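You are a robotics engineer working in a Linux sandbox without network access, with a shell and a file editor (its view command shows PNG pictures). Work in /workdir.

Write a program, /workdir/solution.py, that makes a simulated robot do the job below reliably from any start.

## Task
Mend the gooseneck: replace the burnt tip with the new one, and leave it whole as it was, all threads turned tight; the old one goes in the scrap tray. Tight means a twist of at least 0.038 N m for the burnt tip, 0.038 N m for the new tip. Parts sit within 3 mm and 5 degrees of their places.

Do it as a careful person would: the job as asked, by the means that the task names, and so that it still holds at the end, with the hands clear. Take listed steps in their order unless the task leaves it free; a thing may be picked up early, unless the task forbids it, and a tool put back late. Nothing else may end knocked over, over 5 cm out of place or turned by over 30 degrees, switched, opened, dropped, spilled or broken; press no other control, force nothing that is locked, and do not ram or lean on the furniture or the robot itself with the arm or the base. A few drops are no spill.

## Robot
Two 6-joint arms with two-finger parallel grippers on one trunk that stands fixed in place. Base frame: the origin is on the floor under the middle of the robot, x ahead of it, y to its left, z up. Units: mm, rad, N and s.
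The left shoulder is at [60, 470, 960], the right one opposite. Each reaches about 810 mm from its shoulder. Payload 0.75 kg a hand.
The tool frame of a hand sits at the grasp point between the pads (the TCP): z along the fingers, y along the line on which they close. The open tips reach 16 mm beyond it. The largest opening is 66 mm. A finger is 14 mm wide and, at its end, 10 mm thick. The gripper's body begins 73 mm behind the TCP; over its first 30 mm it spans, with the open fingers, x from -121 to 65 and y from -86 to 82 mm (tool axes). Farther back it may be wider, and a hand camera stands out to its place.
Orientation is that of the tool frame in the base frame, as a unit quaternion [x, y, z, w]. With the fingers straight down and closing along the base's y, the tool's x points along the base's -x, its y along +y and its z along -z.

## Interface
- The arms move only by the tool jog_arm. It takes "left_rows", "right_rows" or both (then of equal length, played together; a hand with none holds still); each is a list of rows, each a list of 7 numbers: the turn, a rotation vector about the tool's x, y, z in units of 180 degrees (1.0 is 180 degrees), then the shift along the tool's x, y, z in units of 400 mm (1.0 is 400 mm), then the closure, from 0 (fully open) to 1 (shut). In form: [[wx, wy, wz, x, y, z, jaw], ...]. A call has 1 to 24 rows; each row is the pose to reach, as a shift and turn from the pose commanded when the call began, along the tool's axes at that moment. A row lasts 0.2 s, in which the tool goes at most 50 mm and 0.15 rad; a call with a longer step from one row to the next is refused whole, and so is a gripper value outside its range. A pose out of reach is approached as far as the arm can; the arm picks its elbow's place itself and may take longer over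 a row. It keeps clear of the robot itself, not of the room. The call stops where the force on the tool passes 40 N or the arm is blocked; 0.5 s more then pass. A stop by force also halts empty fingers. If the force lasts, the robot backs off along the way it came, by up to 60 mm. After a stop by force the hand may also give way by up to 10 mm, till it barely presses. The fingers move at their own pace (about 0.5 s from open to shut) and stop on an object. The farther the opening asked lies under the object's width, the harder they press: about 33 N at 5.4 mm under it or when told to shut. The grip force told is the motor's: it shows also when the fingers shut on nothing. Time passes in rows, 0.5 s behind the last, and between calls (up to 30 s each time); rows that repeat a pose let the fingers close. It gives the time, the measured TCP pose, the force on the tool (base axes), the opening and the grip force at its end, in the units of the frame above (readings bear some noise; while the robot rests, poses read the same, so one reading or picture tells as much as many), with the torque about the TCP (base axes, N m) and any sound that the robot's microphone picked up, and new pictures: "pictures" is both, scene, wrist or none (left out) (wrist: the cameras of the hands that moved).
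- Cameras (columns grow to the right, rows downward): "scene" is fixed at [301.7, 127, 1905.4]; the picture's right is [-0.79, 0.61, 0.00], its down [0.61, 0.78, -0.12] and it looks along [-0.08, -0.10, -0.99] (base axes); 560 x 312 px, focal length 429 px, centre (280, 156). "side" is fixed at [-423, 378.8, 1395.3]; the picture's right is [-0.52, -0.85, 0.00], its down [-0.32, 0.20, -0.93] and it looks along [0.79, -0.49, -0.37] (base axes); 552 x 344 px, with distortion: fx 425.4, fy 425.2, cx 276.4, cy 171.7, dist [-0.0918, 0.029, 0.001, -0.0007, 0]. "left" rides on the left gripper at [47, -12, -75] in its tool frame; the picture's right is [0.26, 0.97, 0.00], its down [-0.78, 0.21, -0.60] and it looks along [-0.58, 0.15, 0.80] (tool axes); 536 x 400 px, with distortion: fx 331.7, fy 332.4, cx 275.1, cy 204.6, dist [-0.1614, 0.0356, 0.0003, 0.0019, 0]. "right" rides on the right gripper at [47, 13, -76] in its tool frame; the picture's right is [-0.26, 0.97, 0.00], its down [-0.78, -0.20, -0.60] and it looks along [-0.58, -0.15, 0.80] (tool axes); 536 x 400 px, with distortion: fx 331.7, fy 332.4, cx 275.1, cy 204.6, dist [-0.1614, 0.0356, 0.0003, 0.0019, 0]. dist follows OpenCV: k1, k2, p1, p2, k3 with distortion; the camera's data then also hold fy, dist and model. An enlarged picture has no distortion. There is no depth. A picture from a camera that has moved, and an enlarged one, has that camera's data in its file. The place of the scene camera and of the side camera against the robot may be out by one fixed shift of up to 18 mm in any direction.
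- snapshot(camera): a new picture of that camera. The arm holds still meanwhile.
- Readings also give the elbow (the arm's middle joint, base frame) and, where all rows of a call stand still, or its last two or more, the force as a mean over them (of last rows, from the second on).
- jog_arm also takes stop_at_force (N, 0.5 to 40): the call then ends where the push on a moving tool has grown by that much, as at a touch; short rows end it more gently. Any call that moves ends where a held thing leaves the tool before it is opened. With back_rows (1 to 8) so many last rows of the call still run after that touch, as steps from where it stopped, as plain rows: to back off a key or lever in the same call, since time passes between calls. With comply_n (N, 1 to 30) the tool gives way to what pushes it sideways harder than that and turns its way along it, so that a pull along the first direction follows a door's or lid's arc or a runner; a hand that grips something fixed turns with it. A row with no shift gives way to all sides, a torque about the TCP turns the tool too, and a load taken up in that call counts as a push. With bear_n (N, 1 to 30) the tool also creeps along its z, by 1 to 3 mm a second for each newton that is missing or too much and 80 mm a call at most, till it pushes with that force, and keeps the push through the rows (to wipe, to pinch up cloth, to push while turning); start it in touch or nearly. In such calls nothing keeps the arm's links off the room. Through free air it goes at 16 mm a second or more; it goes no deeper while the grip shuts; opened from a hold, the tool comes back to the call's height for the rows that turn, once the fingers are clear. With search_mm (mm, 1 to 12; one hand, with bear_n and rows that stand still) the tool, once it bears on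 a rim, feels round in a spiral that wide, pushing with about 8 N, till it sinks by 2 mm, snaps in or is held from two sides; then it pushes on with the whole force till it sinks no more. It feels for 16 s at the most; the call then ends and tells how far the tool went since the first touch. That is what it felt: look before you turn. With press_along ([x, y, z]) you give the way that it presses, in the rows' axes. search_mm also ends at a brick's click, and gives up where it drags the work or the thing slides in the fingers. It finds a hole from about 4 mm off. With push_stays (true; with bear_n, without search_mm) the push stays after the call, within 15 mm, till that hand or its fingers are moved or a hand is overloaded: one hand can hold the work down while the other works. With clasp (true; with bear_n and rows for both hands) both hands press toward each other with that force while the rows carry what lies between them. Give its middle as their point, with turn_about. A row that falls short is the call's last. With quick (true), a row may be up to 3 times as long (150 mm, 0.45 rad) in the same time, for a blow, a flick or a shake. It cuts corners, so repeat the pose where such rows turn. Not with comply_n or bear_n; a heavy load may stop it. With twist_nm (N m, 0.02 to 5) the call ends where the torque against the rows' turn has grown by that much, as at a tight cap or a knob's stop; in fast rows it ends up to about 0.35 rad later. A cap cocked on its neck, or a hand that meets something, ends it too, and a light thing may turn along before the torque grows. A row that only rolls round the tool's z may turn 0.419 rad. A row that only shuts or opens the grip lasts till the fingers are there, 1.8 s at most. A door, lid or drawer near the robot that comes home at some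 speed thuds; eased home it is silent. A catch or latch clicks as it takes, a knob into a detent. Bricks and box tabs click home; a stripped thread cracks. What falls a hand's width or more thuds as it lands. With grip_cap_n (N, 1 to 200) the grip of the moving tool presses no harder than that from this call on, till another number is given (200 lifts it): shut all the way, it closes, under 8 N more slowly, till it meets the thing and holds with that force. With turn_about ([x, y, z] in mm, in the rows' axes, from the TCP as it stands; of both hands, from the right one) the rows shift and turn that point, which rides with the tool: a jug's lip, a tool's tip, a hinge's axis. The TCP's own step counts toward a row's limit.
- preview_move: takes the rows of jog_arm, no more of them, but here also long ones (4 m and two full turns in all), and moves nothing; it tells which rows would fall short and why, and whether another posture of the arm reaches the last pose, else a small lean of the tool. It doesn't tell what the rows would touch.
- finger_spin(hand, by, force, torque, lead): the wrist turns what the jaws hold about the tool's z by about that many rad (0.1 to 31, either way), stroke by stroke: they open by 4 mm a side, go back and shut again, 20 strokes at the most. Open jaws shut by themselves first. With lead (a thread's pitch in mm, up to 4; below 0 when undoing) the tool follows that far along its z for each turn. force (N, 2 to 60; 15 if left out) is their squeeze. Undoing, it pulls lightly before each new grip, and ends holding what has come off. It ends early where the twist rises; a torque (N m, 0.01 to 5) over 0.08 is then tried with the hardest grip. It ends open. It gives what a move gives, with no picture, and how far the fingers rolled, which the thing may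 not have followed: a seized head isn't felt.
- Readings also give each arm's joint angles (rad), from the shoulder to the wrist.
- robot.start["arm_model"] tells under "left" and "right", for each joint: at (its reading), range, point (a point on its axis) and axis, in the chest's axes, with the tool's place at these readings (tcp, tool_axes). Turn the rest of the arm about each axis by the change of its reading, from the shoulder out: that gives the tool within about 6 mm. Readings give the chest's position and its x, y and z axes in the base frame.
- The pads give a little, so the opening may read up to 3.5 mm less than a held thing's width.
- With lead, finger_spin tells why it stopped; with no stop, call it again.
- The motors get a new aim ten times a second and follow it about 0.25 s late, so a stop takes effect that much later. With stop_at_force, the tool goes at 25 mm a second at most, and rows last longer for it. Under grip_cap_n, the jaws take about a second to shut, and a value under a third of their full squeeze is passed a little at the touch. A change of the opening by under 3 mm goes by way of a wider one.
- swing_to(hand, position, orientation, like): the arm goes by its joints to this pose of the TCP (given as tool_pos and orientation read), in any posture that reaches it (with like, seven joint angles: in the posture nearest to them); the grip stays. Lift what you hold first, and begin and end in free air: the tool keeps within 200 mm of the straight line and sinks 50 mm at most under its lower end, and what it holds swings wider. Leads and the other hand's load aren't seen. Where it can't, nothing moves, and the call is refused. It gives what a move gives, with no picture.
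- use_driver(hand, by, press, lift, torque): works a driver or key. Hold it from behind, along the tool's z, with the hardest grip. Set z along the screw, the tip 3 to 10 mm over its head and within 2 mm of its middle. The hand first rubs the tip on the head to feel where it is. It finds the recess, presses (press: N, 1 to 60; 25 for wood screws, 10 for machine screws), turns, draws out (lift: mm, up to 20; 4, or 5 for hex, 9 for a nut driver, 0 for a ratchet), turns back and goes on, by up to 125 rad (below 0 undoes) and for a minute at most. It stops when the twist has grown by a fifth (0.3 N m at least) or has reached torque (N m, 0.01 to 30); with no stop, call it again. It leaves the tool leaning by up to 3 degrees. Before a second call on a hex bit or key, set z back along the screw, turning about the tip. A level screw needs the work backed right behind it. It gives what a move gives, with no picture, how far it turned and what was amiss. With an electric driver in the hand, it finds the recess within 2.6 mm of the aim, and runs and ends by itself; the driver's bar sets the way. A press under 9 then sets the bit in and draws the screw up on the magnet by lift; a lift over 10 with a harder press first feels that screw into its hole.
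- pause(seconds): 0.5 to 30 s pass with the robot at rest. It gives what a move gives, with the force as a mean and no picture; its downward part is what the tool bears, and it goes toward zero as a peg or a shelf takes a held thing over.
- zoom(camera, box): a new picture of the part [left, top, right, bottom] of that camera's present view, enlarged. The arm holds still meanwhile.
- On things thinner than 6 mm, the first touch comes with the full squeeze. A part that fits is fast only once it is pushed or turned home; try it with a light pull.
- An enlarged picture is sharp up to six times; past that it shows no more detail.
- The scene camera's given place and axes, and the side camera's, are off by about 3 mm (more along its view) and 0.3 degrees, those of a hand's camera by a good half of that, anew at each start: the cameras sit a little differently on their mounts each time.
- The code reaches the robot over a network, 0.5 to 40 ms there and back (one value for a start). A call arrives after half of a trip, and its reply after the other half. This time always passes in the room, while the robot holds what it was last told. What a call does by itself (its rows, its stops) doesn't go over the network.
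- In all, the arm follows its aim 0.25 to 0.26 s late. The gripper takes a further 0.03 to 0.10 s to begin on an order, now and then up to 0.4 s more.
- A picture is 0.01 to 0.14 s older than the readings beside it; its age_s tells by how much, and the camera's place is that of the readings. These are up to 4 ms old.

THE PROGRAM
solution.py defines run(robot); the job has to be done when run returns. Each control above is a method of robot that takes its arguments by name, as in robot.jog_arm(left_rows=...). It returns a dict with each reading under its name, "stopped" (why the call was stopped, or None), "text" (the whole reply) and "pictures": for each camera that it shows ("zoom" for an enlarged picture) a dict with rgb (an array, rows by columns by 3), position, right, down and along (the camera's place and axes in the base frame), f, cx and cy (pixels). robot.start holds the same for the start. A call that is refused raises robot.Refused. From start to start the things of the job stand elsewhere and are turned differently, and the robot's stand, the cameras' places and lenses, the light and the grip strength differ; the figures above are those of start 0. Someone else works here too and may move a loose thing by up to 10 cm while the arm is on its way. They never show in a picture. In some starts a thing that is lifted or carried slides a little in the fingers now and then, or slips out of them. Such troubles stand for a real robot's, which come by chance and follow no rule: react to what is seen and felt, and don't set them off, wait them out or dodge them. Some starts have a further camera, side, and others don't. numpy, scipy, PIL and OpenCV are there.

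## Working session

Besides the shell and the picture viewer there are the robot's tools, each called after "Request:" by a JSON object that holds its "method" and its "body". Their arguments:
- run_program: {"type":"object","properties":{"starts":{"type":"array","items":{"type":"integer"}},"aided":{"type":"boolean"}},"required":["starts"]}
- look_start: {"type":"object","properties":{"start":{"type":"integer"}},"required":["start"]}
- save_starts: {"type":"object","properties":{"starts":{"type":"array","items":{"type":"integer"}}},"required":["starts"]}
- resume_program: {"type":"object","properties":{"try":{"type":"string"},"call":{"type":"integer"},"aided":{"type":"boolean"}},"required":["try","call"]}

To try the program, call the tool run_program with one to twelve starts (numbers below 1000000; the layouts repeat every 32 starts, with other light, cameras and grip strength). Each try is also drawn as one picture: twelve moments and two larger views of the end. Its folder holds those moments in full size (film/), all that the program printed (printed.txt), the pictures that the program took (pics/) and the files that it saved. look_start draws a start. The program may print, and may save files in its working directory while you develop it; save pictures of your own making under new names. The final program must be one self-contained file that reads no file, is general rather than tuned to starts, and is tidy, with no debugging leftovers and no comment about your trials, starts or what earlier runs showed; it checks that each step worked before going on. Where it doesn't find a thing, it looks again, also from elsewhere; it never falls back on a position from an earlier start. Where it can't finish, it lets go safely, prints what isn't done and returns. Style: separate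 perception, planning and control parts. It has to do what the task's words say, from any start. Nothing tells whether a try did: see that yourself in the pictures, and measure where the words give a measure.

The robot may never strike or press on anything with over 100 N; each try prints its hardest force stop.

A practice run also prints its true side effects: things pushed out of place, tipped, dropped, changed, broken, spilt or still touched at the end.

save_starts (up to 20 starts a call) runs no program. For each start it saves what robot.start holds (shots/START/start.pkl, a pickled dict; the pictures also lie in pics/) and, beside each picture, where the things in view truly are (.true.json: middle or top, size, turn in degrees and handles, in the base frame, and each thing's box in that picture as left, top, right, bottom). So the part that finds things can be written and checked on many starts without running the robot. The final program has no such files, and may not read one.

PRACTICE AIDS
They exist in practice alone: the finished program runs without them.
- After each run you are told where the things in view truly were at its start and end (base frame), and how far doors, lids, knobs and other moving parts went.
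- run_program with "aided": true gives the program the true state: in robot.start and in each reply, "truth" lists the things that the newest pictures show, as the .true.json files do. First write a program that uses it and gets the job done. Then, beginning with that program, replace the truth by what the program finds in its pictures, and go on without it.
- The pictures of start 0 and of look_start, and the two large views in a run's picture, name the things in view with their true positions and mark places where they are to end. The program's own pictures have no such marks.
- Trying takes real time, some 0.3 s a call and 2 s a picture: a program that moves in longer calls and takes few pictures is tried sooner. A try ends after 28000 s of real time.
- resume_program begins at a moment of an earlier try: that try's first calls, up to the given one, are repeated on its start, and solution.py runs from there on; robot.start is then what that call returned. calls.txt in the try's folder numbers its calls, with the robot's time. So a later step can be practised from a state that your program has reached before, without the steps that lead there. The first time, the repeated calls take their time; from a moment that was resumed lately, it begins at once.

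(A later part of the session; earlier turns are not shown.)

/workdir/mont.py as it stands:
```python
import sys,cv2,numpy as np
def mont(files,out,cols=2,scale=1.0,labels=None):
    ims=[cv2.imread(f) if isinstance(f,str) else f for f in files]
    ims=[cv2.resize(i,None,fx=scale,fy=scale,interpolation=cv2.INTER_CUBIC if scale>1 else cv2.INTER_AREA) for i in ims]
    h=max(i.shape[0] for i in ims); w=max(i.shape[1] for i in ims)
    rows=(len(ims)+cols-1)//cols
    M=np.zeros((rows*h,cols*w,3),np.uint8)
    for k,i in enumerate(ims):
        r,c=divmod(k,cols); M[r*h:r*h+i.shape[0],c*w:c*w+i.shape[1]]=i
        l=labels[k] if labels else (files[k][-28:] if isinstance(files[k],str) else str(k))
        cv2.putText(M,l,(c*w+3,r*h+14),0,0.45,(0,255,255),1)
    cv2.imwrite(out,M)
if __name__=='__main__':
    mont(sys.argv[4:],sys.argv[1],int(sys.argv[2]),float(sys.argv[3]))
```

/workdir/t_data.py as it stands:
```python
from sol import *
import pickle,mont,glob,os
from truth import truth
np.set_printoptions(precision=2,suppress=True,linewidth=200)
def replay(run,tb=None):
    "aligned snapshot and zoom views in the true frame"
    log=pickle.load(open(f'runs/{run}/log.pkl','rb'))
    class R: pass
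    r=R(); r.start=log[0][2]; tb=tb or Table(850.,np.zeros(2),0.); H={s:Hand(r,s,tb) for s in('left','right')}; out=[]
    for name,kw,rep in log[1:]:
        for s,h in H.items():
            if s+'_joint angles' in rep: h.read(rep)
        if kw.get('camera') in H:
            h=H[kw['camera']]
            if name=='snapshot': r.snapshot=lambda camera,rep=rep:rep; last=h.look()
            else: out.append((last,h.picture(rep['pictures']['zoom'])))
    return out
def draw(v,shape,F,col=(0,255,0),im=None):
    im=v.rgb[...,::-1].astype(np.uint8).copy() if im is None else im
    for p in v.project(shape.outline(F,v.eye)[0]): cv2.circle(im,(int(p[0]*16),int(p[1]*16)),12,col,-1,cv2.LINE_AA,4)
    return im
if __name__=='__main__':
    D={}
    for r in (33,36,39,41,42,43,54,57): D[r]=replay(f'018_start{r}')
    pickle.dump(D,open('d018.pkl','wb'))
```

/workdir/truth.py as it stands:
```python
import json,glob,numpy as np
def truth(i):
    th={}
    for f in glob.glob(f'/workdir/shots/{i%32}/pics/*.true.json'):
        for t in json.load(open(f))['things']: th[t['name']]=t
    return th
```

Request:
{"method": "run_program", "body": {"starts": [372,373,374,375,376,377,378,379,380,381,382,383]}}

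```text
start 372: the program ran to its end; ended at 423 s after 280 calls; force stops 0; side effects: none; picture: runs/048_start372/film.png
truly, at the start (base frame, mm): new tip middle [434.0, -119.0, 868.0], turned -157.0 degrees; push-on nozzle middle [350.0, -100.0, 975.0], turned -90.0 degrees; burnt tip middle [350.0, -100.0, 986.0], turned -90.0 degrees; scrap top [399.0, 98.0, 854.0], turned -75.0 degrees; scrap tray middle [399.0, 98.0, 862.0], turned -75.0 degrees; wire brush middle [560.0, -50.0, 870.0], turned -85.0 degrees; steel test strip middle [580.0, 360.0, 853.0], turned -87.0 degrees
truly, at the end (base frame, mm): new tip middle [350.0, -100.0, 986.0], turned 32.0 degrees; push-on nozzle middle [350.0, -100.0, 975.0], turned -90.0 degrees; burnt tip middle [398.0, 95.0, 859.0], turned -77.0 degrees; scrap top [399.0, 98.0, 854.0], turned -75.0 degrees; steel test strip middle [580.0, 360.0, 853.0], turned -87.0 degrees
truly, parts that move: torch trigger slides from 0 (shut) to 3 (open) mm: -0 at the start, -0 to -0 on the way, -0 at the end
The gooseneck is mended.

start 373: the program ran to its end; ended at 452 s after 305 calls; force stops 0; side effects: none; picture: runs/048_start373/film.png
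truly, at the start (base frame, mm): new tip middle [492.0, -34.0, 868.0], turned -28.0 degrees; push-on nozzle middle [400.0, -150.0, 975.0], turned -90.0 degrees; scrap top [378.0, 64.0, 854.0], turned -85.0 degrees; scrap tray middle [378.0, 64.0, 862.0], turned -85.0 degrees; wire brush middle [610.0, -100.0, 870.0], turned -85.0 degrees
truly, at the end (base frame, mm): new tip middle [400.0, -150.0, 986.0], turned 139.0 degrees; push-on nozzle middle [400.0, -150.0, 975.0], turned -89.0 degrees; burnt tip middle [369.0, 52.0, 859.0], turned -41.0 degrees; scrap top [378.0, 64.0, 854.0], turned -85.0 degrees
truly, parts that move: torch trigger slides from 0 (shut) to 3 (open) mm: -0 at the start, -0 to -0 on the way, -0 at the end
The gooseneck is mended.

start 374: the program ran to its end; ended at 501 s after 325 calls; force stops 0; side effects: none; picture: runs/048_start374/film.png
truly, at the start (base frame, mm): new tip middle [403.0, -113.0, 855.0], turned -81.0 degrees; push-on nozzle middle [350.0, -100.0, 975.0], turned -90.0 degrees; burnt tip middle [350.0, -100.0, 986.0], turned -90.0 degrees; scrap top [328.0, 138.0, 854.0], turned -57.0 degrees; wire brush middle [560.0, -50.0, 870.0], turned -85.0 degrees; steel test strip middle [580.0, 360.0, 853.0], turned -87.0 degrees; scrap tray middle [328.0, 138.0, 862.0], turned -57.0 degrees
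truly, at the end (base frame, mm): new tip middle [350.0, -100.0, 986.0], turned -143.0 degrees; push-on nozzle middle [350.0, -100.0, 975.0], turned -90.0 degrees; burnt tip middle [326.0, 135.0, 859.0], turned -63.0 degrees; scrap top [328.0, 138.0, 854.0], turned -57.0 degrees; steel test strip middle [580.0, 360.0, 853.0], turned -87.0 degrees
truly, parts that move: torch trigger slides from 0 (shut) to 3 (open) mm: -0 at the start, -0 to -0 on the way, -0 at the end
The gooseneck is mended.

start 375: the program ran to its end; ended at 385 s after 260 calls; force stops 0; side effects: none; picture: runs/048_start375/film.png
truly, at the start (base frame, mm): new tip middle [502.0, -200.0, 868.0], turned 13.0 degrees; push-on nozzle middle [400.0, -250.0, 975.0], turned -90.0 degrees; burnt tip middle [400.0, -250.0, 986.0], turned -90.0 degrees; scrap top [365.0, -10.0, 854.0], turned -79.0 degrees; scrap tray middle [365.0, -10.0, 862.0], turned -79.0 degrees; wire brush middle [610.0, -200.0, 870.0], turned -85.0 degrees
truly, at the end (base frame, mm): new tip middle [400.0, -250.0, 986.0], turned 166.0 degrees; push-on nozzle middle [400.0, -250.0, 975.0], turned -90.0 degrees; burnt tip middle [365.0, -21.0, 859.0], turned -33.0 degrees; scrap top [365.0, -10.0, 854.0], turned -79.0 degrees
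truly, parts that move: torch trigger slides from 0 (shut) to 3 (open) mm: -0 at the start, -0 to -0 on the way, -0 at the end
The gooseneck is mended.

start 376: the program ran to its end; ended at 396 s after 262 calls; force stops 0; side effects: none; picture: runs/048_start376/film.png
truly, at the start (base frame, mm): new tip middle [285.0, -172.0, 868.0], turned 179.0 degrees; push-on nozzle middle [350.0, -100.0, 975.0], turned -90.0 degrees; scrap top [396.0, 100.0, 854.0], turned -79.0 degrees; wire brush middle [560.0, -50.0, 870.0], turned -85.0 degrees; steel test strip middle [580.0, 360.0, 853.0], turned -87.0 degrees; scrap tray middle [396.0, 100.0, 862.0], turned -79.0 degrees
truly, at the end (base frame, mm): new tip middle [350.0, -100.0, 986.0], turned 30.0 degrees; push-on nozzle middle [350.0, -100.0, 975.0], turned -90.0 degrees; burnt tip middle [390.0, 91.0, 859.0], turned 139.0 degrees; scrap top [396.0, 99.0, 854.0], turned -79.0 degrees; steel test strip middle [580.0, 360.0, 853.0], turned -87.0 degrees
truly, parts that move: torch trigger slides from 0 (shut) to 3 (open) mm: -0 at the start, -0 to -0 on the way, -0 at the end
The gooseneck is mended.

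start 377: the program ran to its end; ended at 516 s after 317 calls; force stops 0; side effects: none; picture: runs/048_start377/film.png
truly, at the start (base frame, mm): new tip middle [339.0, 89.0, 868.0], turned 155.0 degrees; push-on nozzle middle [350.0, -50.0, 975.0], turned -90.0 degrees; burnt tip middle [350.0, -50.0, 986.0], turned -90.0 degrees; scrap top [446.0, 92.0, 854.0], turned -81.0 degrees; scrap tray middle [446.0, 92.0, 862.0], turned -81.0 degrees; wire brush middle [560.0, 0.0, 870.0], turned -85.0 degrees
truly, at the end (base frame, mm): new tip middle [350.0, -50.0, 986.0], turned 5.0 degrees; push-on nozzle middle [350.0, -50.0, 975.0], turned -92.0 degrees; burnt tip middle [448.0, 86.0, 859.0], turned -15.0 degrees; scrap top [446.0, 92.0, 854.0], turned -81.0 degrees; steel test strip middle [580.0, 410.0, 853.0], turned -87.0 degrees
truly, parts that move: torch trigger slides from 0 (shut) to 3 (open) mm: -0 at the start, -0 to -0 on the way, -0 at the end
The gooseneck is mended.

start 378: the program ran to its end; ended at 407 s after 275 calls; force stops 0; side effects: none; picture: runs/048_start378/film.png
truly, at the start (base frame, mm): new tip middle [456.0, -95.0, 868.0], turned 47.0 degrees; push-on nozzle middle [350.0, -100.0, 975.0], turned -90.0 degrees; burnt tip middle [350.0, -100.0, 986.0], turned -90.0 degrees; scrap top [420.0, 90.0, 854.0], turned -106.0 degrees; scrap tray middle [420.0, 90.0, 862.0], turned -106.0 degrees; wire brush middle [560.0, -50.0, 870.0], turned -85.0 degrees; steel test strip middle [575.0, 200.0, 853.0], turned -95.0 degrees
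truly, at the end (base frame, mm): new tip middle [350.0, -100.0, 986.0], turned -145.0 degrees; push-on nozzle middle [350.0, -100.0, 975.0], turned -85.0 degrees; burnt tip middle [437.0, 96.0, 859.0], turned -116.0 degrees; scrap top [419.0, 88.0, 854.0], turned -106.0 degrees; steel test strip middle [580.0, 360.0, 853.0], turned -87.0 degrees
truly, parts that move: torch trigger slides from 0 (shut) to 3 (open) mm: -0 at the start, -0 to -0 on the way, -0 at the end
The gooseneck is mended.

start 379: the program ran to its end; ended at 402 s after 269 calls; force stops 0; side effects: none; picture: runs/048_start379/film.png
truly, at the start (base frame, mm): new tip middle [454.0, -182.0, 868.0], turned 81.0 degrees; push-on nozzle middle [400.0, -250.0, 975.0], turned -90.0 degrees; burnt tip middle [400.0, -250.0, 986.0], turned -90.0 degrees; scrap top [397.0, -79.0, 854.0], turned -90.0 degrees; scrap tray middle [397.0, -79.0, 862.0], turned -90.0 degrees; wire brush middle [610.0, -200.0, 870.0], turned -85.0 degrees
truly, at the end (base frame, mm): new tip middle [400.0, -250.0, 986.0], turned -90.0 degrees; push-on nozzle middle [400.0, -250.0, 975.0], turned -90.0 degrees; burnt tip middle [394.0, -88.0, 859.0], turned -45.0 degrees; scrap top [397.0, -79.0, 854.0], turned -90.0 degrees
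truly, parts that move: torch trigger slides from 0 (shut) to 3 (open) mm: -0 at the start, -0 to -0 on the way, -0 at the end
The gooseneck is mended.

start 380: the program ran to its end; ended at 404 s after 273 calls; force stops 0; side effects: none; picture: runs/048_start380/film.png
truly, at the start (base frame, mm): new tip middle [455.0, -169.0, 868.0], turned 171.0 degrees; push-on nozzle middle [350.0, -100.0, 975.0], turned -90.0 degrees; burnt tip middle [350.0, -100.0, 986.0], turned -90.0 degrees; scrap top [416.0, 78.0, 854.0], turned -112.0 degrees; scrap tray middle [416.0, 78.0, 862.0], turned -112.0 degrees; wire brush middle [560.0, -50.0, 870.0], turned -85.0 degrees; steel test strip middle [575.0, 200.0, 853.0], turned -95.0 degrees
truly, at the end (base frame, mm): new tip middle [350.0, -100.0, 986.0], turned -6.0 degrees; push-on nozzle middle [350.0, -101.0, 975.0], turned -89.0 degrees; burnt tip middle [409.0, 71.0, 859.0], turned -46.0 degrees; scrap top [416.0, 78.0, 854.0], turned -112.0 degrees; steel test strip middle [580.0, 360.0, 853.0], turned -87.0 degrees
truly, parts that move: torch trigger slides from 0 (shut) to 3 (open) mm: -0 at the start, -0 to -0 on the way, -0 at the end
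The gooseneck is mended.

start 381: the program ran to its end; ended at 530 s after 336 calls; force stops 0; side effects: none; picture: runs/048_start381/film.png
truly, at the start (base frame, mm): new tip middle [449.0, -74.0, 868.0], turned -12.0 degrees; push-on nozzle middle [350.0, 0.0, 975.0], turned -90.0 degrees; scrap top [326.0, 190.0, 854.0], turned -109.0 degrees; scrap tray middle [326.0, 190.0, 862.0], turned -109.0 degrees; wire brush middle [560.0, 50.0, 870.0], turned -85.0 degrees
truly, at the end (base frame, mm): new tip middle [350.0, 0.0, 986.0], turned 154.0 degrees; push-on nozzle middle [350.0, 0.0, 975.0], turned -95.0 degrees; burnt tip middle [333.0, 181.0, 859.0], turned 42.0 degrees; scrap top [326.0, 190.0, 854.0], turned -109.0 degrees; scrap tray middle [326.0, 190.0, 862.0], turned -109.0 degrees; steel test strip middle [580.0, 460.0, 853.0], turned -87.0 degrees; steel test strip middle [575.0, 300.0, 853.0], turned -95.0 degrees
truly, parts that move: torch trigger slides from 0 (shut) to 3 (open) mm: -0 at the start, -0 to -0 on the way, -0 at the end
The gooseneck is mended.

start 382: the program ran to its end; ended at 435 s after 296 calls; force stops 0; side effects: none; picture: runs/048_start382/film.png
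truly, at the start (base frame, mm): new tip middle [411.0, -222.0, 868.0], turned 168.0 degrees; push-on nozzle middle [350.0, -200.0, 975.0], turned -90.0 degrees; scrap top [441.0, -107.0, 854.0], turned -91.0 degrees; scrap tray middle [441.0, -107.0, 862.0], turned -91.0 degrees; wire brush middle [560.0, -150.0, 870.0], turned -85.0 degrees
truly, at the end (base frame, mm): new tip middle [350.0, -200.0, 986.0], turned 99.0 degrees; push-on nozzle middle [350.0, -200.0, 975.0], turned -90.0 degrees; burnt tip middle [434.0, -115.0, 859.0], turned -47.0 degrees; scrap top [441.0, -107.0, 854.0], turned -91.0 degrees
truly, parts that move: torch trigger slides from 0 (shut) to 3 (open) mm: -0 at the start, -0 to -0 on the way, -0 at the end
The gooseneck is mended.

start 383: the program ran to its end; ended at 525 s after 337 calls; force stops 0; side effects: none; picture: runs/048_start383/film.png
truly, at the start (base frame, mm): new tip middle [307.0, -41.0, 876.0], turned -33.0 degrees; push-on nozzle middle [350.0, -50.0, 975.0], turned -90.0 degrees; burnt tip middle [350.0, -50.0, 986.0], turned -90.0 degrees; scrap top [304.0, 174.0, 854.0], turned -63.0 degrees; scrap tray middle [304.0, 174.0, 862.0], turned -63.0 degrees; steel test strip middle [575.0, 250.0, 853.0], turned -95.0 degrees; wire brush middle [560.0, 0.0, 870.0], turned -85.0 degrees
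truly, at the end (base frame, mm): new tip middle [350.0, -50.0, 986.0], turned 142.0 degrees; push-on nozzle middle [351.0, -50.0, 975.0], turned -90.0 degrees; burnt tip middle [309.0, 160.0, 859.0], turned -41.0 degrees; scrap top [304.0, 174.0, 854.0], turned -63.0 degrees; steel test strip middle [580.0, 410.0, 853.0], turned -87.0 degrees; scrap tray middle [304.0, 174.0, 862.0], turned -63.0 degrees
truly, parts that move: torch trigger slides from 0 (shut) to 3 (open) mm: -0 at the start, -0 to -0 on the way, -0 at the end
The gooseneck is mended.
```

View /workdir/runs/048_start383/film.png

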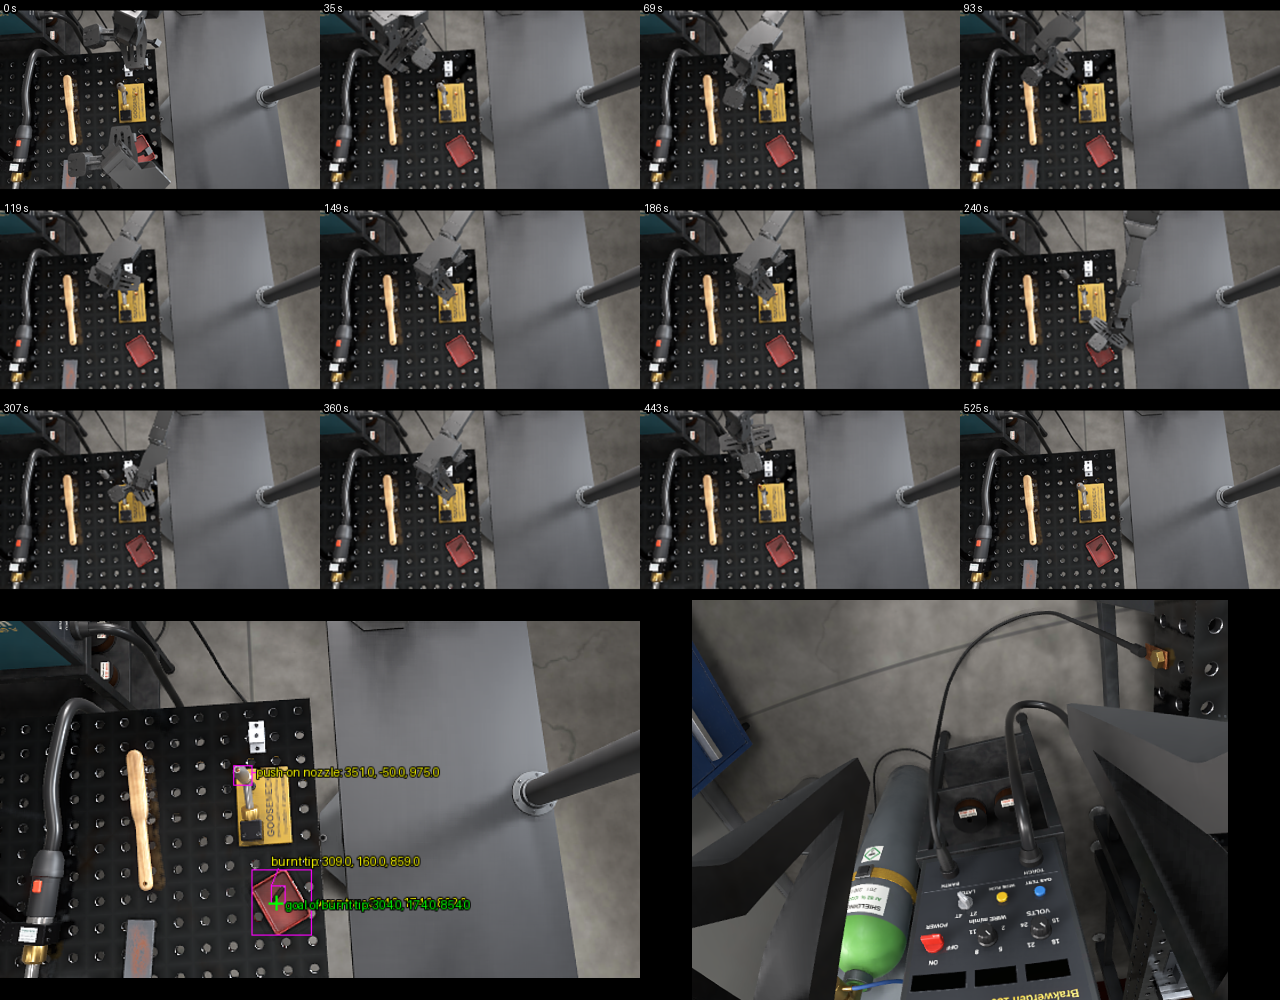

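Request:
{"method": "run_program", "body": {"starts": [384,385,386,387,388,389,390,391,392,393,394,395]}}

```text
start 384: the program ran to its end; ended at 142 s after 68 calls; force stops 0; side effects: none; picture: runs/049_start384/film.png
truly, at the start (base frame, mm): new tip middle [254.0, 51.0, 868.0], turned -151.0 degrees; push-on nozzle middle [350.0, 0.0, 975.0], turned -90.0 degrees; scrap top [374.0, 188.0, 854.0], turned -68.0 degrees; scrap tray middle [374.0, 188.0, 862.0], turned -68.0 degrees; steel test strip middle [575.0, 300.0, 853.0], turned -95.0 degrees
truly, at the end (base frame, mm): new tip middle [254.0, 51.0, 868.0], turned -151.0 degrees; push-on nozzle middle [383.0, 216.0, 874.0], turned 141.0 degrees; scrap top [374.0, 190.0, 854.0], turned -67.0 degrees; steel test strip middle [580.0, 460.0, 853.0], turned -87.0 degrees; scrap tray middle [374.0, 190.0, 862.0], turned -67.0 degrees; steel test strip middle [575.0, 300.0, 853.0], turned -95.0 degrees
truly, parts that move: torch trigger slides from 0 (shut) to 3 (open) mm: -0 at the start, -0 to -0 on the way, -0 at the end
Mishap in taking the nozzle off: the left arm was stopped: stopped in row 13 (left hand): the held thing left the tool; the commanded pose is now the measured one.
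Giving up taking the nozzle off: the nozzle lies where it cannot be grasped.
Not done: taking the nozzle off, unscrewing the burnt tip, scrapping the burnt tip, screwing the new tip in, putting the nozzle on.

start 385: the program ran to its end; ended at 402 s after 281 calls; force stops 0; side effects: none; picture: runs/049_start385/film.png
truly, at the start (base frame, mm): new tip middle [415.0, -130.0, 868.0], turned -104.0 degrees; push-on nozzle middle [350.0, -200.0, 975.0], turned -90.0 degrees; burnt tip middle [350.0, -200.0, 986.0], turned -90.0 degrees; scrap top [326.0, 44.0, 854.0], turned -73.0 degrees; wire brush middle [560.0, -150.0, 870.0], turned -85.0 degrees
truly, at the end (base frame, mm): new tip middle [350.0, -200.0, 986.0], turned 57.0 degrees; push-on nozzle middle [350.0, -200.0, 975.0], turned -94.0 degrees; burnt tip middle [325.0, 35.0, 859.0], turned -29.0 degrees; scrap top [326.0, 44.0, 854.0], turned -73.0 degrees
truly, parts that move: torch trigger slides from 0 (shut) to 3 (open) mm: -0 at the start, -0 to -0 on the way, -0 at the end
The gooseneck is mended.

start 386: the program ran to its end; ended at 492 s after 315 calls; force stops 0; side effects: none; picture: runs/049_start386/film.png
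truly, at the start (base frame, mm): new tip middle [263.0, -142.0, 868.0], turned 78.0 degrees; push-on nozzle middle [350.0, -50.0, 975.0], turned -90.0 degrees; burnt tip middle [350.0, -50.0, 986.0], turned -90.0 degrees; scrap top [427.0, 115.0, 854.0], turned -100.0 degrees; scrap tray middle [427.0, 115.0, 862.0], turned -100.0 degrees; wire brush middle [560.0, 0.0, 870.0], turned -85.0 degrees
truly, at the end (base frame, mm): new tip middle [350.0, -50.0, 986.0], turned -143.0 degrees; push-on nozzle middle [350.0, -50.0, 975.0], turned -89.0 degrees; burnt tip middle [403.0, 119.0, 859.0], turned -29.0 degrees; scrap top [427.0, 114.0, 854.0], turned -100.0 degrees; steel test strip middle [580.0, 410.0, 853.0], turned -87.0 degrees
truly, parts that move: torch trigger slides from 0 (shut) to 3 (open) mm: -0 at the start, -0 to -0 on the way, -0 at the end
Mishap in scrapping the burnt tip: the burnt tip is not seen in the tray.
Mishap in putting the nozzle on: the nozzle has been moved.
The gooseneck is mended.

start 387: the program ran to its end; ended at 415 s after 273 calls; force stops 0; side effects: none; picture: runs/049_start387/film.png
truly, at the start (base frame, mm): new tip middle [297.0, -89.0, 868.0], turned -22.0 degrees; push-on nozzle middle [400.0, -100.0, 975.0], turned -90.0 degrees; burnt tip middle [400.0, -100.0, 986.0], turned -90.0 degrees; scrap top [438.0, 112.0, 854.0], turned -114.0 degrees; scrap tray middle [438.0, 112.0, 862.0], turned -114.0 degrees; wire brush middle [610.0, -50.0, 870.0], turned -85.0 degrees
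truly, at the end (base frame, mm): new tip middle [400.0, -100.0, 986.0], turned 138.0 degrees; push-on nozzle middle [400.0, -100.0, 975.0], turned -90.0 degrees; burnt tip middle [430.0, 104.0, 859.0], turned -71.0 degrees; scrap top [438.0, 112.0, 854.0], turned -114.0 degrees
truly, parts that move: torch trigger slides from 0 (shut) to 3 (open) mm: -0 at the start, -0 to -0 on the way, -0 at the end
The gooseneck is mended.

start 388: the program ran to its end; ended at 448 s after 314 calls; force stops 0; side effects: none; picture: runs/049_start388/film.png
truly, at the start (base frame, mm): new tip middle [463.0, 30.0, 868.0], turned 169.0 degrees; push-on nozzle middle [350.0, -100.0, 975.0], turned -90.0 degrees; burnt tip middle [350.0, -100.0, 986.0], turned -90.0 degrees; scrap top [393.0, 112.0, 854.0], turned -85.0 degrees; scrap tray middle [393.0, 112.0, 862.0], turned -85.0 degrees; wire brush middle [560.0, -50.0, 870.0], turned -85.0 degrees; steel test strip middle [575.0, 200.0, 853.0], turned -95.0 degrees
truly, at the end (base frame, mm): new tip middle [350.0, -100.0, 986.0], turned 1.0 degrees; push-on nozzle middle [350.0, -100.0, 975.0], turned -89.0 degrees; burnt tip middle [387.0, 108.0, 859.0], turned -66.0 degrees; scrap top [393.0, 112.0, 854.0], turned -85.0 degrees; steel test strip middle [580.0, 360.0, 853.0], turned -87.0 degrees
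truly, parts that move: torch trigger slides from 0 (shut) to 3 (open) mm: -0 at the start, -0 to -0 on the way, -0 at the end
The gooseneck is mended.

start 389: the program ran to its end; ended at 422 s after 289 calls; force stops 0; side effects: none; picture: runs/049_start389/film.png
truly, at the start (base frame, mm): new tip middle [439.0, -168.0, 868.0], turned -96.0 degrees; push-on nozzle middle [350.0, -100.0, 975.0], turned -90.0 degrees; burnt tip middle [350.0, -100.0, 986.0], turned -90.0 degrees; scrap top [416.0, 105.0, 854.0], turned -99.0 degrees; wire brush middle [560.0, -50.0, 870.0], turned -85.0 degrees; steel test strip middle [580.0, 360.0, 853.0], turned -87.0 degrees
truly, at the end (base frame, mm): new tip middle [350.0, -100.0, 986.0], turned 73.0 degrees; push-on nozzle middle [350.0, -100.0, 975.0], turned -82.0 degrees; burnt tip middle [413.0, 97.0, 859.0], turned 16.0 degrees; scrap top [416.0, 105.0, 854.0], turned -99.0 degrees; steel test strip middle [580.0, 360.0, 853.0], turned -87.0 degrees
truly, parts that move: torch trigger slides from 0 (shut) to 3 (open) mm: -0 at the start, -0 to -0 on the way, -0 at the end
The gooseneck is mended.

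start 390: the program ran to its end; ended at 464 s after 301 calls; force stops 0; side effects: none; picture: runs/049_start390/film.png
truly, at the start (base frame, mm): new tip middle [260.0, -92.0, 855.0], turned 92.0 degrees; push-on nozzle middle [350.0, -150.0, 975.0], turned -90.0 degrees; scrap top [452.0, -187.0, 854.0], turned -140.0 degrees; scrap tray middle [452.0, -187.0, 862.0], turned -140.0 degrees; wire brush middle [560.0, -100.0, 870.0], turned -85.0 degrees; steel test strip middle [580.0, 310.0, 853.0], turned -87.0 degrees
truly, at the end (base frame, mm): new tip middle [350.0, -150.0, 986.0], turned 6.0 degrees; push-on nozzle middle [350.0, -150.0, 975.0], turned -90.0 degrees; burnt tip middle [433.0, -177.0, 859.0], turned 121.0 degrees; scrap top [452.0, -187.0, 854.0], turned -140.0 degrees; scrap tray middle [452.0, -187.0, 862.0], turned -140.0 degrees; steel test strip middle [580.0, 310.0, 853.0], turned -87.0 degrees
truly, parts that move: torch trigger slides from 0 (shut) to 3 (open) mm: -0 at the start, -0 to -0 on the way, -0 at the end
The gooseneck is mended.

start 391: the program ran to its end; ended at 392 s after 269 calls; force stops 0; side effects: none; picture: runs/049_start391/film.png
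truly, at the start (base frame, mm): new tip middle [453.0, -152.0, 868.0], turned 175.0 degrees; push-on nozzle middle [350.0, -200.0, 975.0], turned -90.0 degrees; burnt tip middle [350.0, -200.0, 986.0], turned -90.0 degrees; scrap top [419.0, -74.0, 854.0], turned -76.0 degrees; scrap tray middle [419.0, -74.0, 862.0], turned -76.0 degrees; wire brush middle [560.0, -150.0, 870.0], turned -85.0 degrees
truly, at the end (base frame, mm): new tip middle [350.0, -200.0, 986.0], turned -16.0 degrees; push-on nozzle middle [350.0, -200.0, 975.0], turned -90.0 degrees; burnt tip middle [415.0, -83.0, 859.0], turned -29.0 degrees; scrap top [419.0, -74.0, 854.0], turned -76.0 degrees
truly, parts that move: torch trigger slides from 0 (shut) to 3 (open) mm: -0 at the start, -0 to -0 on the way, -0 at the end
The gooseneck is mended.

start 392: the program ran to its end; ended at 504 s after 314 calls; force stops 0; side effects: none; picture: runs/049_start392/film.png
truly, at the start (base frame, mm): new tip middle [347.0, -25.0, 868.0], turned -117.0 degrees; push-on nozzle middle [400.0, 50.0, 975.0], turned -90.0 degrees; scrap top [511.0, 195.0, 854.0], turned -78.0 degrees; scrap tray middle [511.0, 195.0, 862.0], turned -78.0 degrees
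truly, at the end (base frame, mm): new tip middle [400.0, 50.0, 986.0], turned 74.0 degrees; push-on nozzle middle [400.0, 50.0, 975.0], turned -90.0 degrees; burnt tip middle [497.0, 182.0, 859.0], turned 64.0 degrees; scrap top [511.0, 195.0, 854.0], turned -78.0 degrees
truly, parts that move: torch trigger slides from 0 (shut) to 3 (open) mm: -0 at the start, -0 to -0 on the way, -0 at the end
The gooseneck is mended.

start 393: the program ran to its end; ended at 640 s after 394 calls; force stops 0; side effects: none; picture: runs/049_start393/film.png
truly, at the start (base frame, mm): new tip middle [413.0, 59.0, 868.0], turned 98.0 degrees; push-on nozzle middle [350.0, 100.0, 975.0], turned -90.0 degrees; scrap top [449.0, 176.0, 854.0], turned -177.0 degrees; scrap tray middle [449.0, 176.0, 862.0], turned -177.0 degrees; wire brush middle [560.0, 150.0, 870.0], turned -85.0 degrees
truly, at the end (base frame, mm): new tip middle [350.0, 100.0, 986.0], turned -171.0 degrees; push-on nozzle middle [350.0, 100.0, 975.0], turned 125.0 degrees; burnt tip middle [457.0, 189.0, 859.0], turned -139.0 degrees; scrap top [450.0, 171.0, 854.0], turned -173.0 degrees; steel test strip middle [575.0, 400.0, 853.0], turned -95.0 degrees; steel test strip middle [580.0, 560.0, 853.0], turned -87.0 degrees; scrap tray middle [450.0, 171.0, 862.0], turned -173.0 degrees
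truly, parts that move: torch trigger slides from 0 (shut) to 3 (open) mm: -0 at the start, -0 to -0 on the way, -0 at the end
Mishap in putting the nozzle on: the left arm was stopped: stopped in row 13 (left hand): the held thing left the tool; the commanded pose is now the measured one.
Mishap in putting the nozzle on: the left arm was stopped: stopped in row 13 (left hand): the held thing left the tool; the commanded pose is now the measured one.
The gooseneck is mended.

start 394: the program ran to its end; ended at 455 s after 306 calls; force stops 0; side effects: none; picture: runs/049_start394/film.png
truly, at the start (base frame, mm): new tip middle [370.0, -218.0, 876.0], turned 111.0 degrees; push-on nozzle middle [400.0, -250.0, 975.0], turned -90.0 degrees; burnt tip middle [400.0, -250.0, 986.0], turned -90.0 degrees; scrap top [464.0, -40.0, 854.0], turned -94.0 degrees; wire brush middle [610.0, -200.0, 870.0], turned -85.0 degrees
truly, at the end (base frame, mm): new tip middle [400.0, -250.0, 986.0], turned -65.0 degrees; push-on nozzle middle [400.0, -250.0, 975.0], turned -90.0 degrees; burnt tip middle [460.0, -46.0, 859.0], turned -50.0 degrees; scrap top [464.0, -40.0, 854.0], turned -94.0 degrees
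truly, parts that move: torch trigger slides from 0 (shut) to 3 (open) mm: -0 at the start, -0 to -0 on the way, -0 at the end
Mishap in taking the nozzle off: the nozzle slipped out of the fingers.
The gooseneck is mended.

start 395: the program ran to its end; ended at 527 s after 335 calls; force stops 0; side effects: none; picture: runs/049_start395/film.png
truly, at the start (base frame, mm): new tip middle [402.0, -12.0, 855.0], turned -91.0 degrees; push-on nozzle middle [350.0, -100.0, 975.0], turned -90.0 degrees; burnt tip middle [350.0, -100.0, 986.0], turned -90.0 degrees; scrap top [290.0, 116.0, 854.0], turned -95.0 degrees; scrap tray middle [290.0, 116.0, 862.0], turned -95.0 degrees; wire brush middle [560.0, -50.0, 870.0], turned -85.0 degrees; steel test strip middle [575.0, 200.0, 853.0], turned -95.0 degrees
truly, at the end (base frame, mm): new tip middle [350.0, -100.0, 986.0], turned 173.0 degrees; push-on nozzle middle [350.0, -100.0, 975.0], turned -90.0 degrees; burnt tip middle [284.0, 112.0, 859.0], turned -31.0 degrees; scrap top [290.0, 116.0, 854.0], turned -95.0 degrees; steel test strip middle [580.0, 360.0, 853.0], turned -87.0 degrees
truly, parts that move: torch trigger slides from 0 (shut) to 3 (open) mm: -0 at the start, -0 to -0 on the way, -0 at the end
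The gooseneck is mended.
```

```bash
cd /workdir; P=runs/049_start384/pics; ls $P | grep png | tail -14; tail -22 runs/049_start384/calls.txt | tr '\n' ';'; python3 mont.py v/m.png 3 0.8 $(ls $P/*.png | tail -4) $(ls runs/049_start384/film/* | tail -2)
```

```text
031_zoom.png
037_left.png
038_zoom.png
041_left.png
055_left.png
056_zoom.png
066_zoom.png
067_zoom.png
068_zoom.png
069_zoom.png
074_left.png
075_zoom.png
079_left.png
080_zoom.png
47 99.5 s jog_arm;48 101.5 s pause;49 102.4 s jog_arm;50 103.7 s jog_arm;51 104.5 s swing_to;52 108.4 s jog_arm;53 108.4 s zoom;54 108.4 s zoom;55 108.5 s zoom;56 108.5 s zoom;57 111.2 s jog_arm;58 115.0 s jog_arm;59 116.0 s pause;60 116.0 s snapshot;61 117.1 s zoom;62 120.9 s jog_arm;63 121.9 s pause;64 121.9 s snapshot;65 122.9 s zoom;66 136.0 s pause;67 137.4 s jog_arm;68 141.9 s jog_arm;
```

View /workdir/v/m.png

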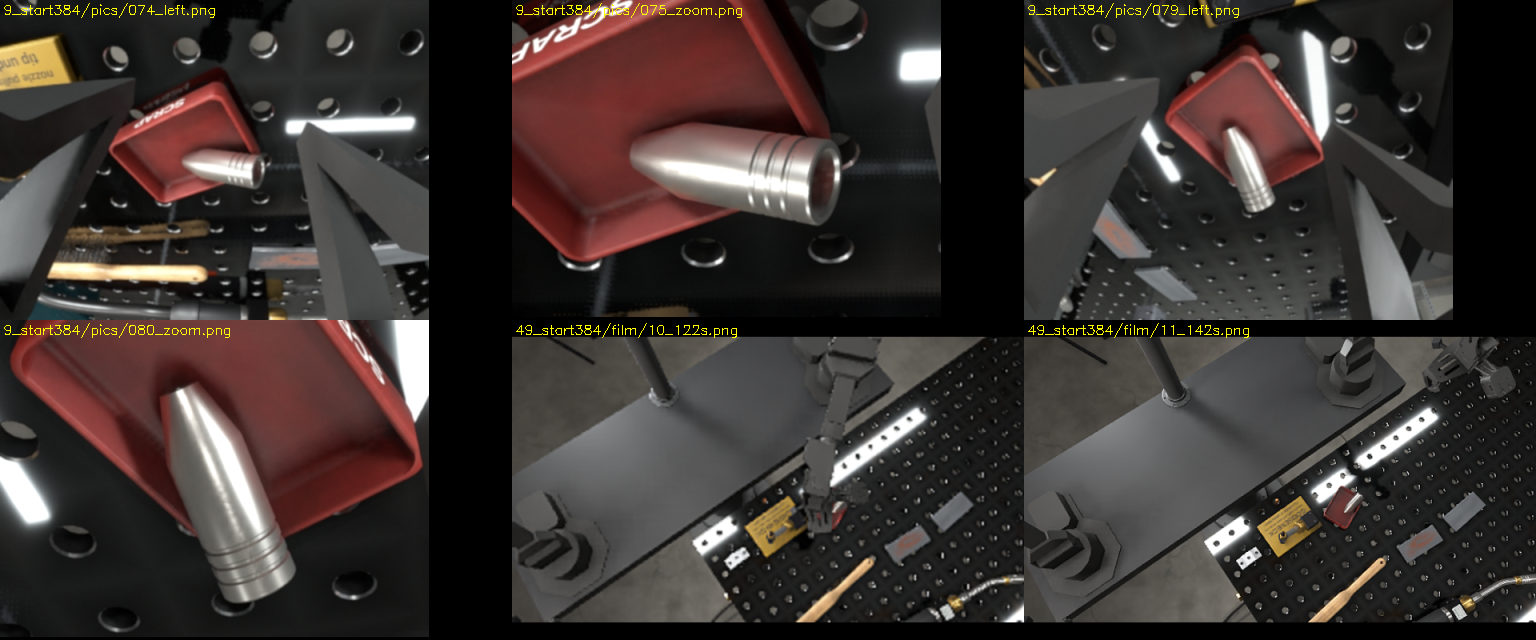

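```bash
cd /workdir && cat t_stuck.py; echo -----; cat t_plan.py; echo -----; cat replay.py; ls shots | tr '\n' ' '; ls src; ls -d runs/04[3-7]* | tr '\n' ' '
```

```text
from t_chain import *
rng=np.random.default_rng(int(sys.argv[1])); which=sys.argv[2]; N=int(sys.argv[3]); res=[]
def scene(rng,which):
    i=rng.integers(32); j=prep(i); room=j.room; h=j.hand; G=room.gooseneck[:3,3]
    P=j.nozzle if which=='n' else j.new_tip
    if which=='n': j.new_tip.resting=False
    ob=room.obstacles(P); r=P.shape.width/2
    def fr(c,a):
        return axis_frame(c-P.shape.length/2*level(a),level(a))
    def ok(F): return ob.to_solids(P.shape.surface(F)).min()>0
    while True:
        c=np.r_[G[:2]+rng.normal(0,60,2)+[40,0],850+r+.05]; c[2]=ob.ground(c+[0,0,30])+r+.2; a=rng.uniform(0,6.28)
        if ok(fr(c,a)) and c[2]<850+r+9 and c[0]>235: break
    hit=False
    for k in range(int(rng.uniform(0,150))):
        if not ok(fr(c+level(a+1.57),a)): hit=True; break
        if c[0]<235 or ob.ground(c+level(a+1.57))<c[2]-r-1: break
        c=c+level(a+1.57)
    P.frame=fr(c,a)
    return i,j,P,'%d %s %s a%.0f %s %s'%(i,h.side[0],(c-G).round(),np.degrees(a),'hit' if hit else '','tray' if room.in_tray(P) else '')
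for n in range(N):
    i,j,P,txt=scene(rng,which); t0=time.time(); F=P.frame
    o=chain_of(j,P,j.onto_neck if which=='n' else tipuse(j))
    if o[-1]!='use' or len(o)>3: print(txt,o,'%.0fs'%(time.time()-t0),flush=True)
    if o[-1]=='STUCK': P.frame=F; pickle.dump((j,P,txt),open(f'/tmp/stuck_{which}{n}.pkl','wb'))
    res.append(o[-1])
print({k:res.count(k) for k in set(res)})
-----
from t_data import *
import sys,time
class R: pass
def setup(i):
    r=R(); r.start=pickle.load(open(f'shots/{i}/start.pkl','rb')); t=truth(i); tb=Table(850.,np.zeros(2),0.)
    sc=Scout.__new__(Scout); sc.hands=[]
    for s in('left','right'):
        h=Hand.__new__(Hand); h.side=s; h.kin=Kinematics(r.start,s); h.errors=np.zeros(9); h.reading=PARKED; h.opening=66; h.located=True; h.held=None
        h.mount=inverse(h.kin.forward(h.kin.angles(r.start[s+'_joint angles'])))@View(r.start['pictures'][s]).T; sc.hands.append(h)
    G=pose(position=np.r_[t['push-on nozzle']['centre'][:2],850]); j=Job.__new__(Job)
    j.nozzle=Part("nozzle",NOZZLE,steel,NOZZLE_SEAT,30.,moved(G,92*UP),True); j.burnt_tip=Part("b",TIP,soot,TIP_SEAT,21.,moved(G,118*UP),True)
    c=np.array(t['new tip']['centre']); ax={6:level(0.3),11:level(0),22:level(.14),17:unit([0,-1,.13])}.get(i,UP)
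    if i==6: ax=level(float(os.environ.get('A6',0)))
    j.new_tip=Part("n",TIP,copper,TIP_SEAT,21.,axis_frame(c-18.15*ax,ax),True)
    sq=grid(np.arange(275,520,50),np.arange(G[1,3]-125,400,50),850)
    ch=Chart(tb,G[:3,3]); ch.clutter=[(pose(about(2,.09),G[:3,3]+[210,50,0]),np.array([30,266.]))]; ch.squares=sq; room=Room(tb,G,ch,[j.nozzle,j.burnt_tip,j.new_tip])
    if 'scrap tray' in t: room.tray=pose(about(2,np.radians(t['scrap tray']['yaw'])),np.r_[t['scrap tray']['centre'][:2],850])
    ch.bare=room.obstacles().to_solids(sq+2*UP)>22
    j.new_tip.frame=room.bedded(j.new_tip,j.new_tip.frame)
    sc.room=j.room=room; j.scout=sc; j.hand=sc.nearest_hand(G[:3,3]); j.handler=Handler(sc); return j
def desc(s): return 'NONE' if not s else 'c%.1f l%.0f r%.1f'%(s.cost,180-np.degrees(lean_of(s.tool)),s.joints[5])
if __name__=='__main__':
  for i in map(int,sys.argv[1:]) if sys.argv[1:] else range(32):
    j=setup(i); h=j.hand; room=j.room; N=j.nozzle; T=j.new_tip; t0=time.time(); o=[i,h.side[0]]
    st=lambda h,p:partial(j.handler.standing(p,j.hand),h)
    g=Planner(h,room,N,j.burnt_tip).grasp(N,st(h,N)); hold=inverse(g.tool)@N.frame; p=st(h,N)(hold); N.frame=p.tool@hold
    o+=['noz',desc(g),'spot',(N.frame[:2,3]-room.gooseneck[:2,3]).astype(int),'screw l%.1f'%(180-np.degrees(lean_of(j.screwing_stop(0).tool)))]
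    room.parts=[N,T]; hp=[x for x in j.scout.hands if x is not h][0]
    use=lambda hold: hold[2,2]<-np.cos(.07) and j.screwing_stop(0)
    la=lambda h2:partial(j.handler.lying(T,h),h2)
    for nm,hh,goal in (('use',h,use),('stand',h,st(h,T)),('hstand',hp,st(hp,T)),('lay',h,la(h)),('hlay',hp,la(hp))):
        g=Planner(hh,room,T).grasp(T,goal)
        if g: o+=['tip',nm,desc(g),'->',desc(goal(inverse(g.tool)@T.frame))]; break
    else: o+=['TIP FAILS']
    print(*o,'%.1fs'%(time.time()-t0),flush=True)
-----
import sys,os,pickle; sys.path.insert(0,'/workdir')
import devrun
class Fake:
    class Refused(Exception): pass
    def __init__(s,log): s.log=log; s.k=0; s.start=log[0][2]
    def __getattr__(s,name):
        def f(**kw):
            s.k+=1; n,k0,rep=s.log[s.k]
            if n!=name: raise SystemExit('diverged at %d'%s.k)
            return rep
        return f
d='/workdir/runs/'+sys.argv[1]; log=pickle.load(open(d+'/log.pkl','rb')); os.makedirs('/tmp/rp',exist_ok=True); os.chdir('/tmp/rp')
devrun.Logged.save=lambda s:None
devrun.run(Fake(log)); os.replace('rec.pkl',d+'/rec.pkl'); print(sys.argv[1],len(devrun.REC),len(devrun.S['robot'].log),len(log))
0 1 10 100 102 104 106 107 11 112 113 117 118 12 121 125 129 13 130 131 133 135 137 139 14 144 15 157 158 159 16 162 17 171 172 173 174 175 178 179 18 180 183 184 186 187 188 19 191 193 195 197 199 2 20 200 205 207 21 211 212 213 215 216 218 22 222 224 225 227 229 23 231 232 24 25 26 263 27 28 29 3 30 31 33 36 39 4 41 42 43 5 54 57 6 64 7 70 74 8 80 81 89 9 96 a_geometry.py
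a_shapes.py
b_view.py
c_table.py
d_edges.py
e_things.py
j_room.py
k_kin.py
l_plan.py
l_z_errand.py
m_hand.py
n_scout.py
p_job.py
runs/043_start200 runs/043_start281 runs/043_start285 runs/043_start287 runs/043_start288 runs/043_start317 runs/043_start319 runs/043_start320 runs/044_start320 runs/044_start322 runs/044_start323 runs/044_start324 runs/044_start325 runs/044_start326 runs/045_start328 runs/045_start343 runs/045_start347 runs/045_start349 runs/045_start350 runs/045_start352 runs/045_start353 runs/045_start358 runs/046_start360 runs/046_start361 runs/046_start362 runs/046_start363 runs/046_start364 runs/046_start365 runs/046_start366 runs/046_start367 runs/046_start368 runs/046_start369 runs/046_start370 runs/046_start371 runs/047_start365 
```

```bash
cd /workdir && cat t_chain.py; echo ----; cat t_data.py | head -30; echo ---; cat t_tray.py | head -40; for s in 393 394 386; do echo $s; cat runs/049_start$s/printed.txt; done; P=runs/049_start384; python3 mont.py v/m.png 4 0.7 $(ls $P/film/* | sed -n 4,11p)
```

```text
"random placements: follows the chain of grasps and put-downs to the use"
from t_plan import *
def chain_of(j,P,use,worker=None):
    w=worker or j.hand; e=j.errand(w,P,use); o=[]
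    for k in range(6):
        try: P,h,s=e.next_grasp()
        except Trouble: return o+['STUCK']
        hold=inverse(s.tool)@P.frame
        if P is e.part and h is w and use(h,hold): return o+['use']
        h.hold=hold; u=e.with_part(P).way_down(h); p=u(h,hold)
        if not p: return o+['NOPLACE']
        o.append('%s:%s%s l%.0f/%.0f'%(h.side[0],('' if P is e.part else P.name)+('E' if endwise(hold) else ''),u.__name__,180-np.degrees(lean_of(s.tool)),180-np.degrees(lean_of(p.tool))))
        P.frame=moved(j.room.bedded(P,p.tool@hold),np.r_[np.random.normal(0,1.5,2),0])
    return o+['LOOP']
def tipuse(j):
    def use(hand,hold): return hold[2,2]<-np.cos(.07) and abs(TIP.middle(hold)[0])<2 and 21<hold[2,3]<36 and j.screwing_stop(-ROLL)
    return use
def real_squares(j,i):
    st=pickle.load(open(f'shots/{i}/start.pkl','rb')); v=View(st['pictures']['scene']); tb=find_table(v,AHEAD); g=find_gooseneck(v,tb,AHEAD,450)
    d=j.room.gooseneck[:3,3]-g[:3,3]; d[:2]=tb.nearest_hole(g[:3,3])[:2]*-1+j.room.gooseneck[:2,3]
    if j.room.tray is None: j.room.tray=moved(find_tray(v,tb,AHEAD,600),d)
def prep(i):
    j=setup(i); real_squares(j,i); room=j.room; G=room.gooseneck[:3,3]
    room.chart.bare=room.obstacles().to_solids(room.chart.squares+2*UP)>22
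    j.hand=h=min(j.scout.hands,key=lambda hand: np.linalg.norm(0.9*G+0.1*room.tray[:3,3]-hand.shoulder)); N=j.nozzle
    e=j.errand(h,N,j.onto_neck); g=Planner(h,room,N,j.burnt_tip).grasp(N,partial(e.stand,h)); hold=inverse(g.tool)@N.frame; N.frame=e.stand(h,hold).tool@hold
    return j
if __name__=='__main__':
  for i in map(int,sys.argv[1:]) if sys.argv[1:] else range(32):
    t0=time.time(); j=prep(i); room=j.room; h=j.hand; B=j.burnt_tip; B.resting=False; o=[i,h.side[0],(j.nozzle.frame[:2,3]-room.gooseneck[:2,3]).astype(int)]
    use=lambda hand,hold: Planner(hand,room,B).place(B,hold,room.tray_places()); hold=pose(about(1,np.pi),24*UP)
    if not use(h,hold):
        hp=j.scout.other(h); p=j.errand(hp,B,use).stand(h,hold); B.frame=p.tool@hold; o+=['handover',(B.frame[:2,3]-room.gooseneck[:2,3]).astype(int),chain_of(j,B,use,hp)]
    print(*o,chain_of(j,j.new_tip,tipuse(j)),'%.1fs'%(time.time()-t0),flush=True)
----
from sol import *
import pickle,mont,glob,os
from truth import truth
np.set_printoptions(precision=2,suppress=True,linewidth=200)
def replay(run,tb=None):
    "aligned snapshot and zoom views in the true frame"
    log=pickle.load(open(f'runs/{run}/log.pkl','rb'))
    class R: pass
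    r=R(); r.start=log[0][2]; tb=tb or Table(850.,np.zeros(2),0.); H={s:Hand(r,s,tb) for s in('left','right')}; out=[]
    for name,kw,rep in log[1:]:
        for s,h in H.items():
            if s+'_joint angles' in rep: h.read(rep)
        if kw.get('camera') in H:
            h=H[kw['camera']]
            if name=='snapshot': r.snapshot=lambda camera,rep=rep:rep; last=h.look()
            else: out.append((last,h.picture(rep['pictures']['zoom'])))
    return out
def draw(v,shape,F,col=(0,255,0),im=None):
    im=v.rgb[...,::-1].astype(np.uint8).copy() if im is None else im
    for p in v.project(shape.outline(F,v.eye)[0]): cv2.circle(im,(int(p[0]*16),int(p[1]*16)),12,col,-1,cv2.LINE_AA,4)
    return im
if __name__=='__main__':
    D={}
    for r in (33,36,39,41,42,43,54,57): D[r]=replay(f'018_start{r}')
    pickle.dump(D,open('d018.pkl','wb'))
---
from t_ov import *
for run in sys.argv[1:]:
    log,v,tb=overview(run); G=find_gooseneck(v,tb,AHEAD,450); T=find_tray(v,tb,G[:3,3],500); tr={t['name']:t for t in log[0][2]['truth']}
    true=np.array(tr['scrap tray']['centre'][:2]); o=[]
    for w in [v]+looks(log,tb,24):
        s=find_tray(w,tb,T[:3,3],130)
        if s is not None:
            e=s[:2,3]-true; off=tb.nearest_hole(np.r_[np.array(tr['push-on nozzle']['centre'][:2]),0])[:2]-np.array(tr['push-on nozzle']['centre'][:2])
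            e=(e-off+25)%50-25; o.append('%.2f:%.0f'%(tray_share(w,s),np.linalg.norm(e)))
    print(run[-3:],*o)
393
Mishap in putting the nozzle on: the left arm was stopped: stopped in row 13 (left hand): the held thing left the tool; the commanded pose is now the measured one.
Mishap in putting the nozzle on: the left arm was stopped: stopped in row 13 (left hand): the held thing left the tool; the commanded pose is now the measured one.
The gooseneck is mended.
394
Mishap in taking the nozzle off: the nozzle slipped out of the fingers.
The gooseneck is mended.
386
Mishap in scrapping the burnt tip: the burnt tip is not seen in the tray.
Mishap in putting the nozzle on: the nozzle has been moved.
The gooseneck is mended.
```

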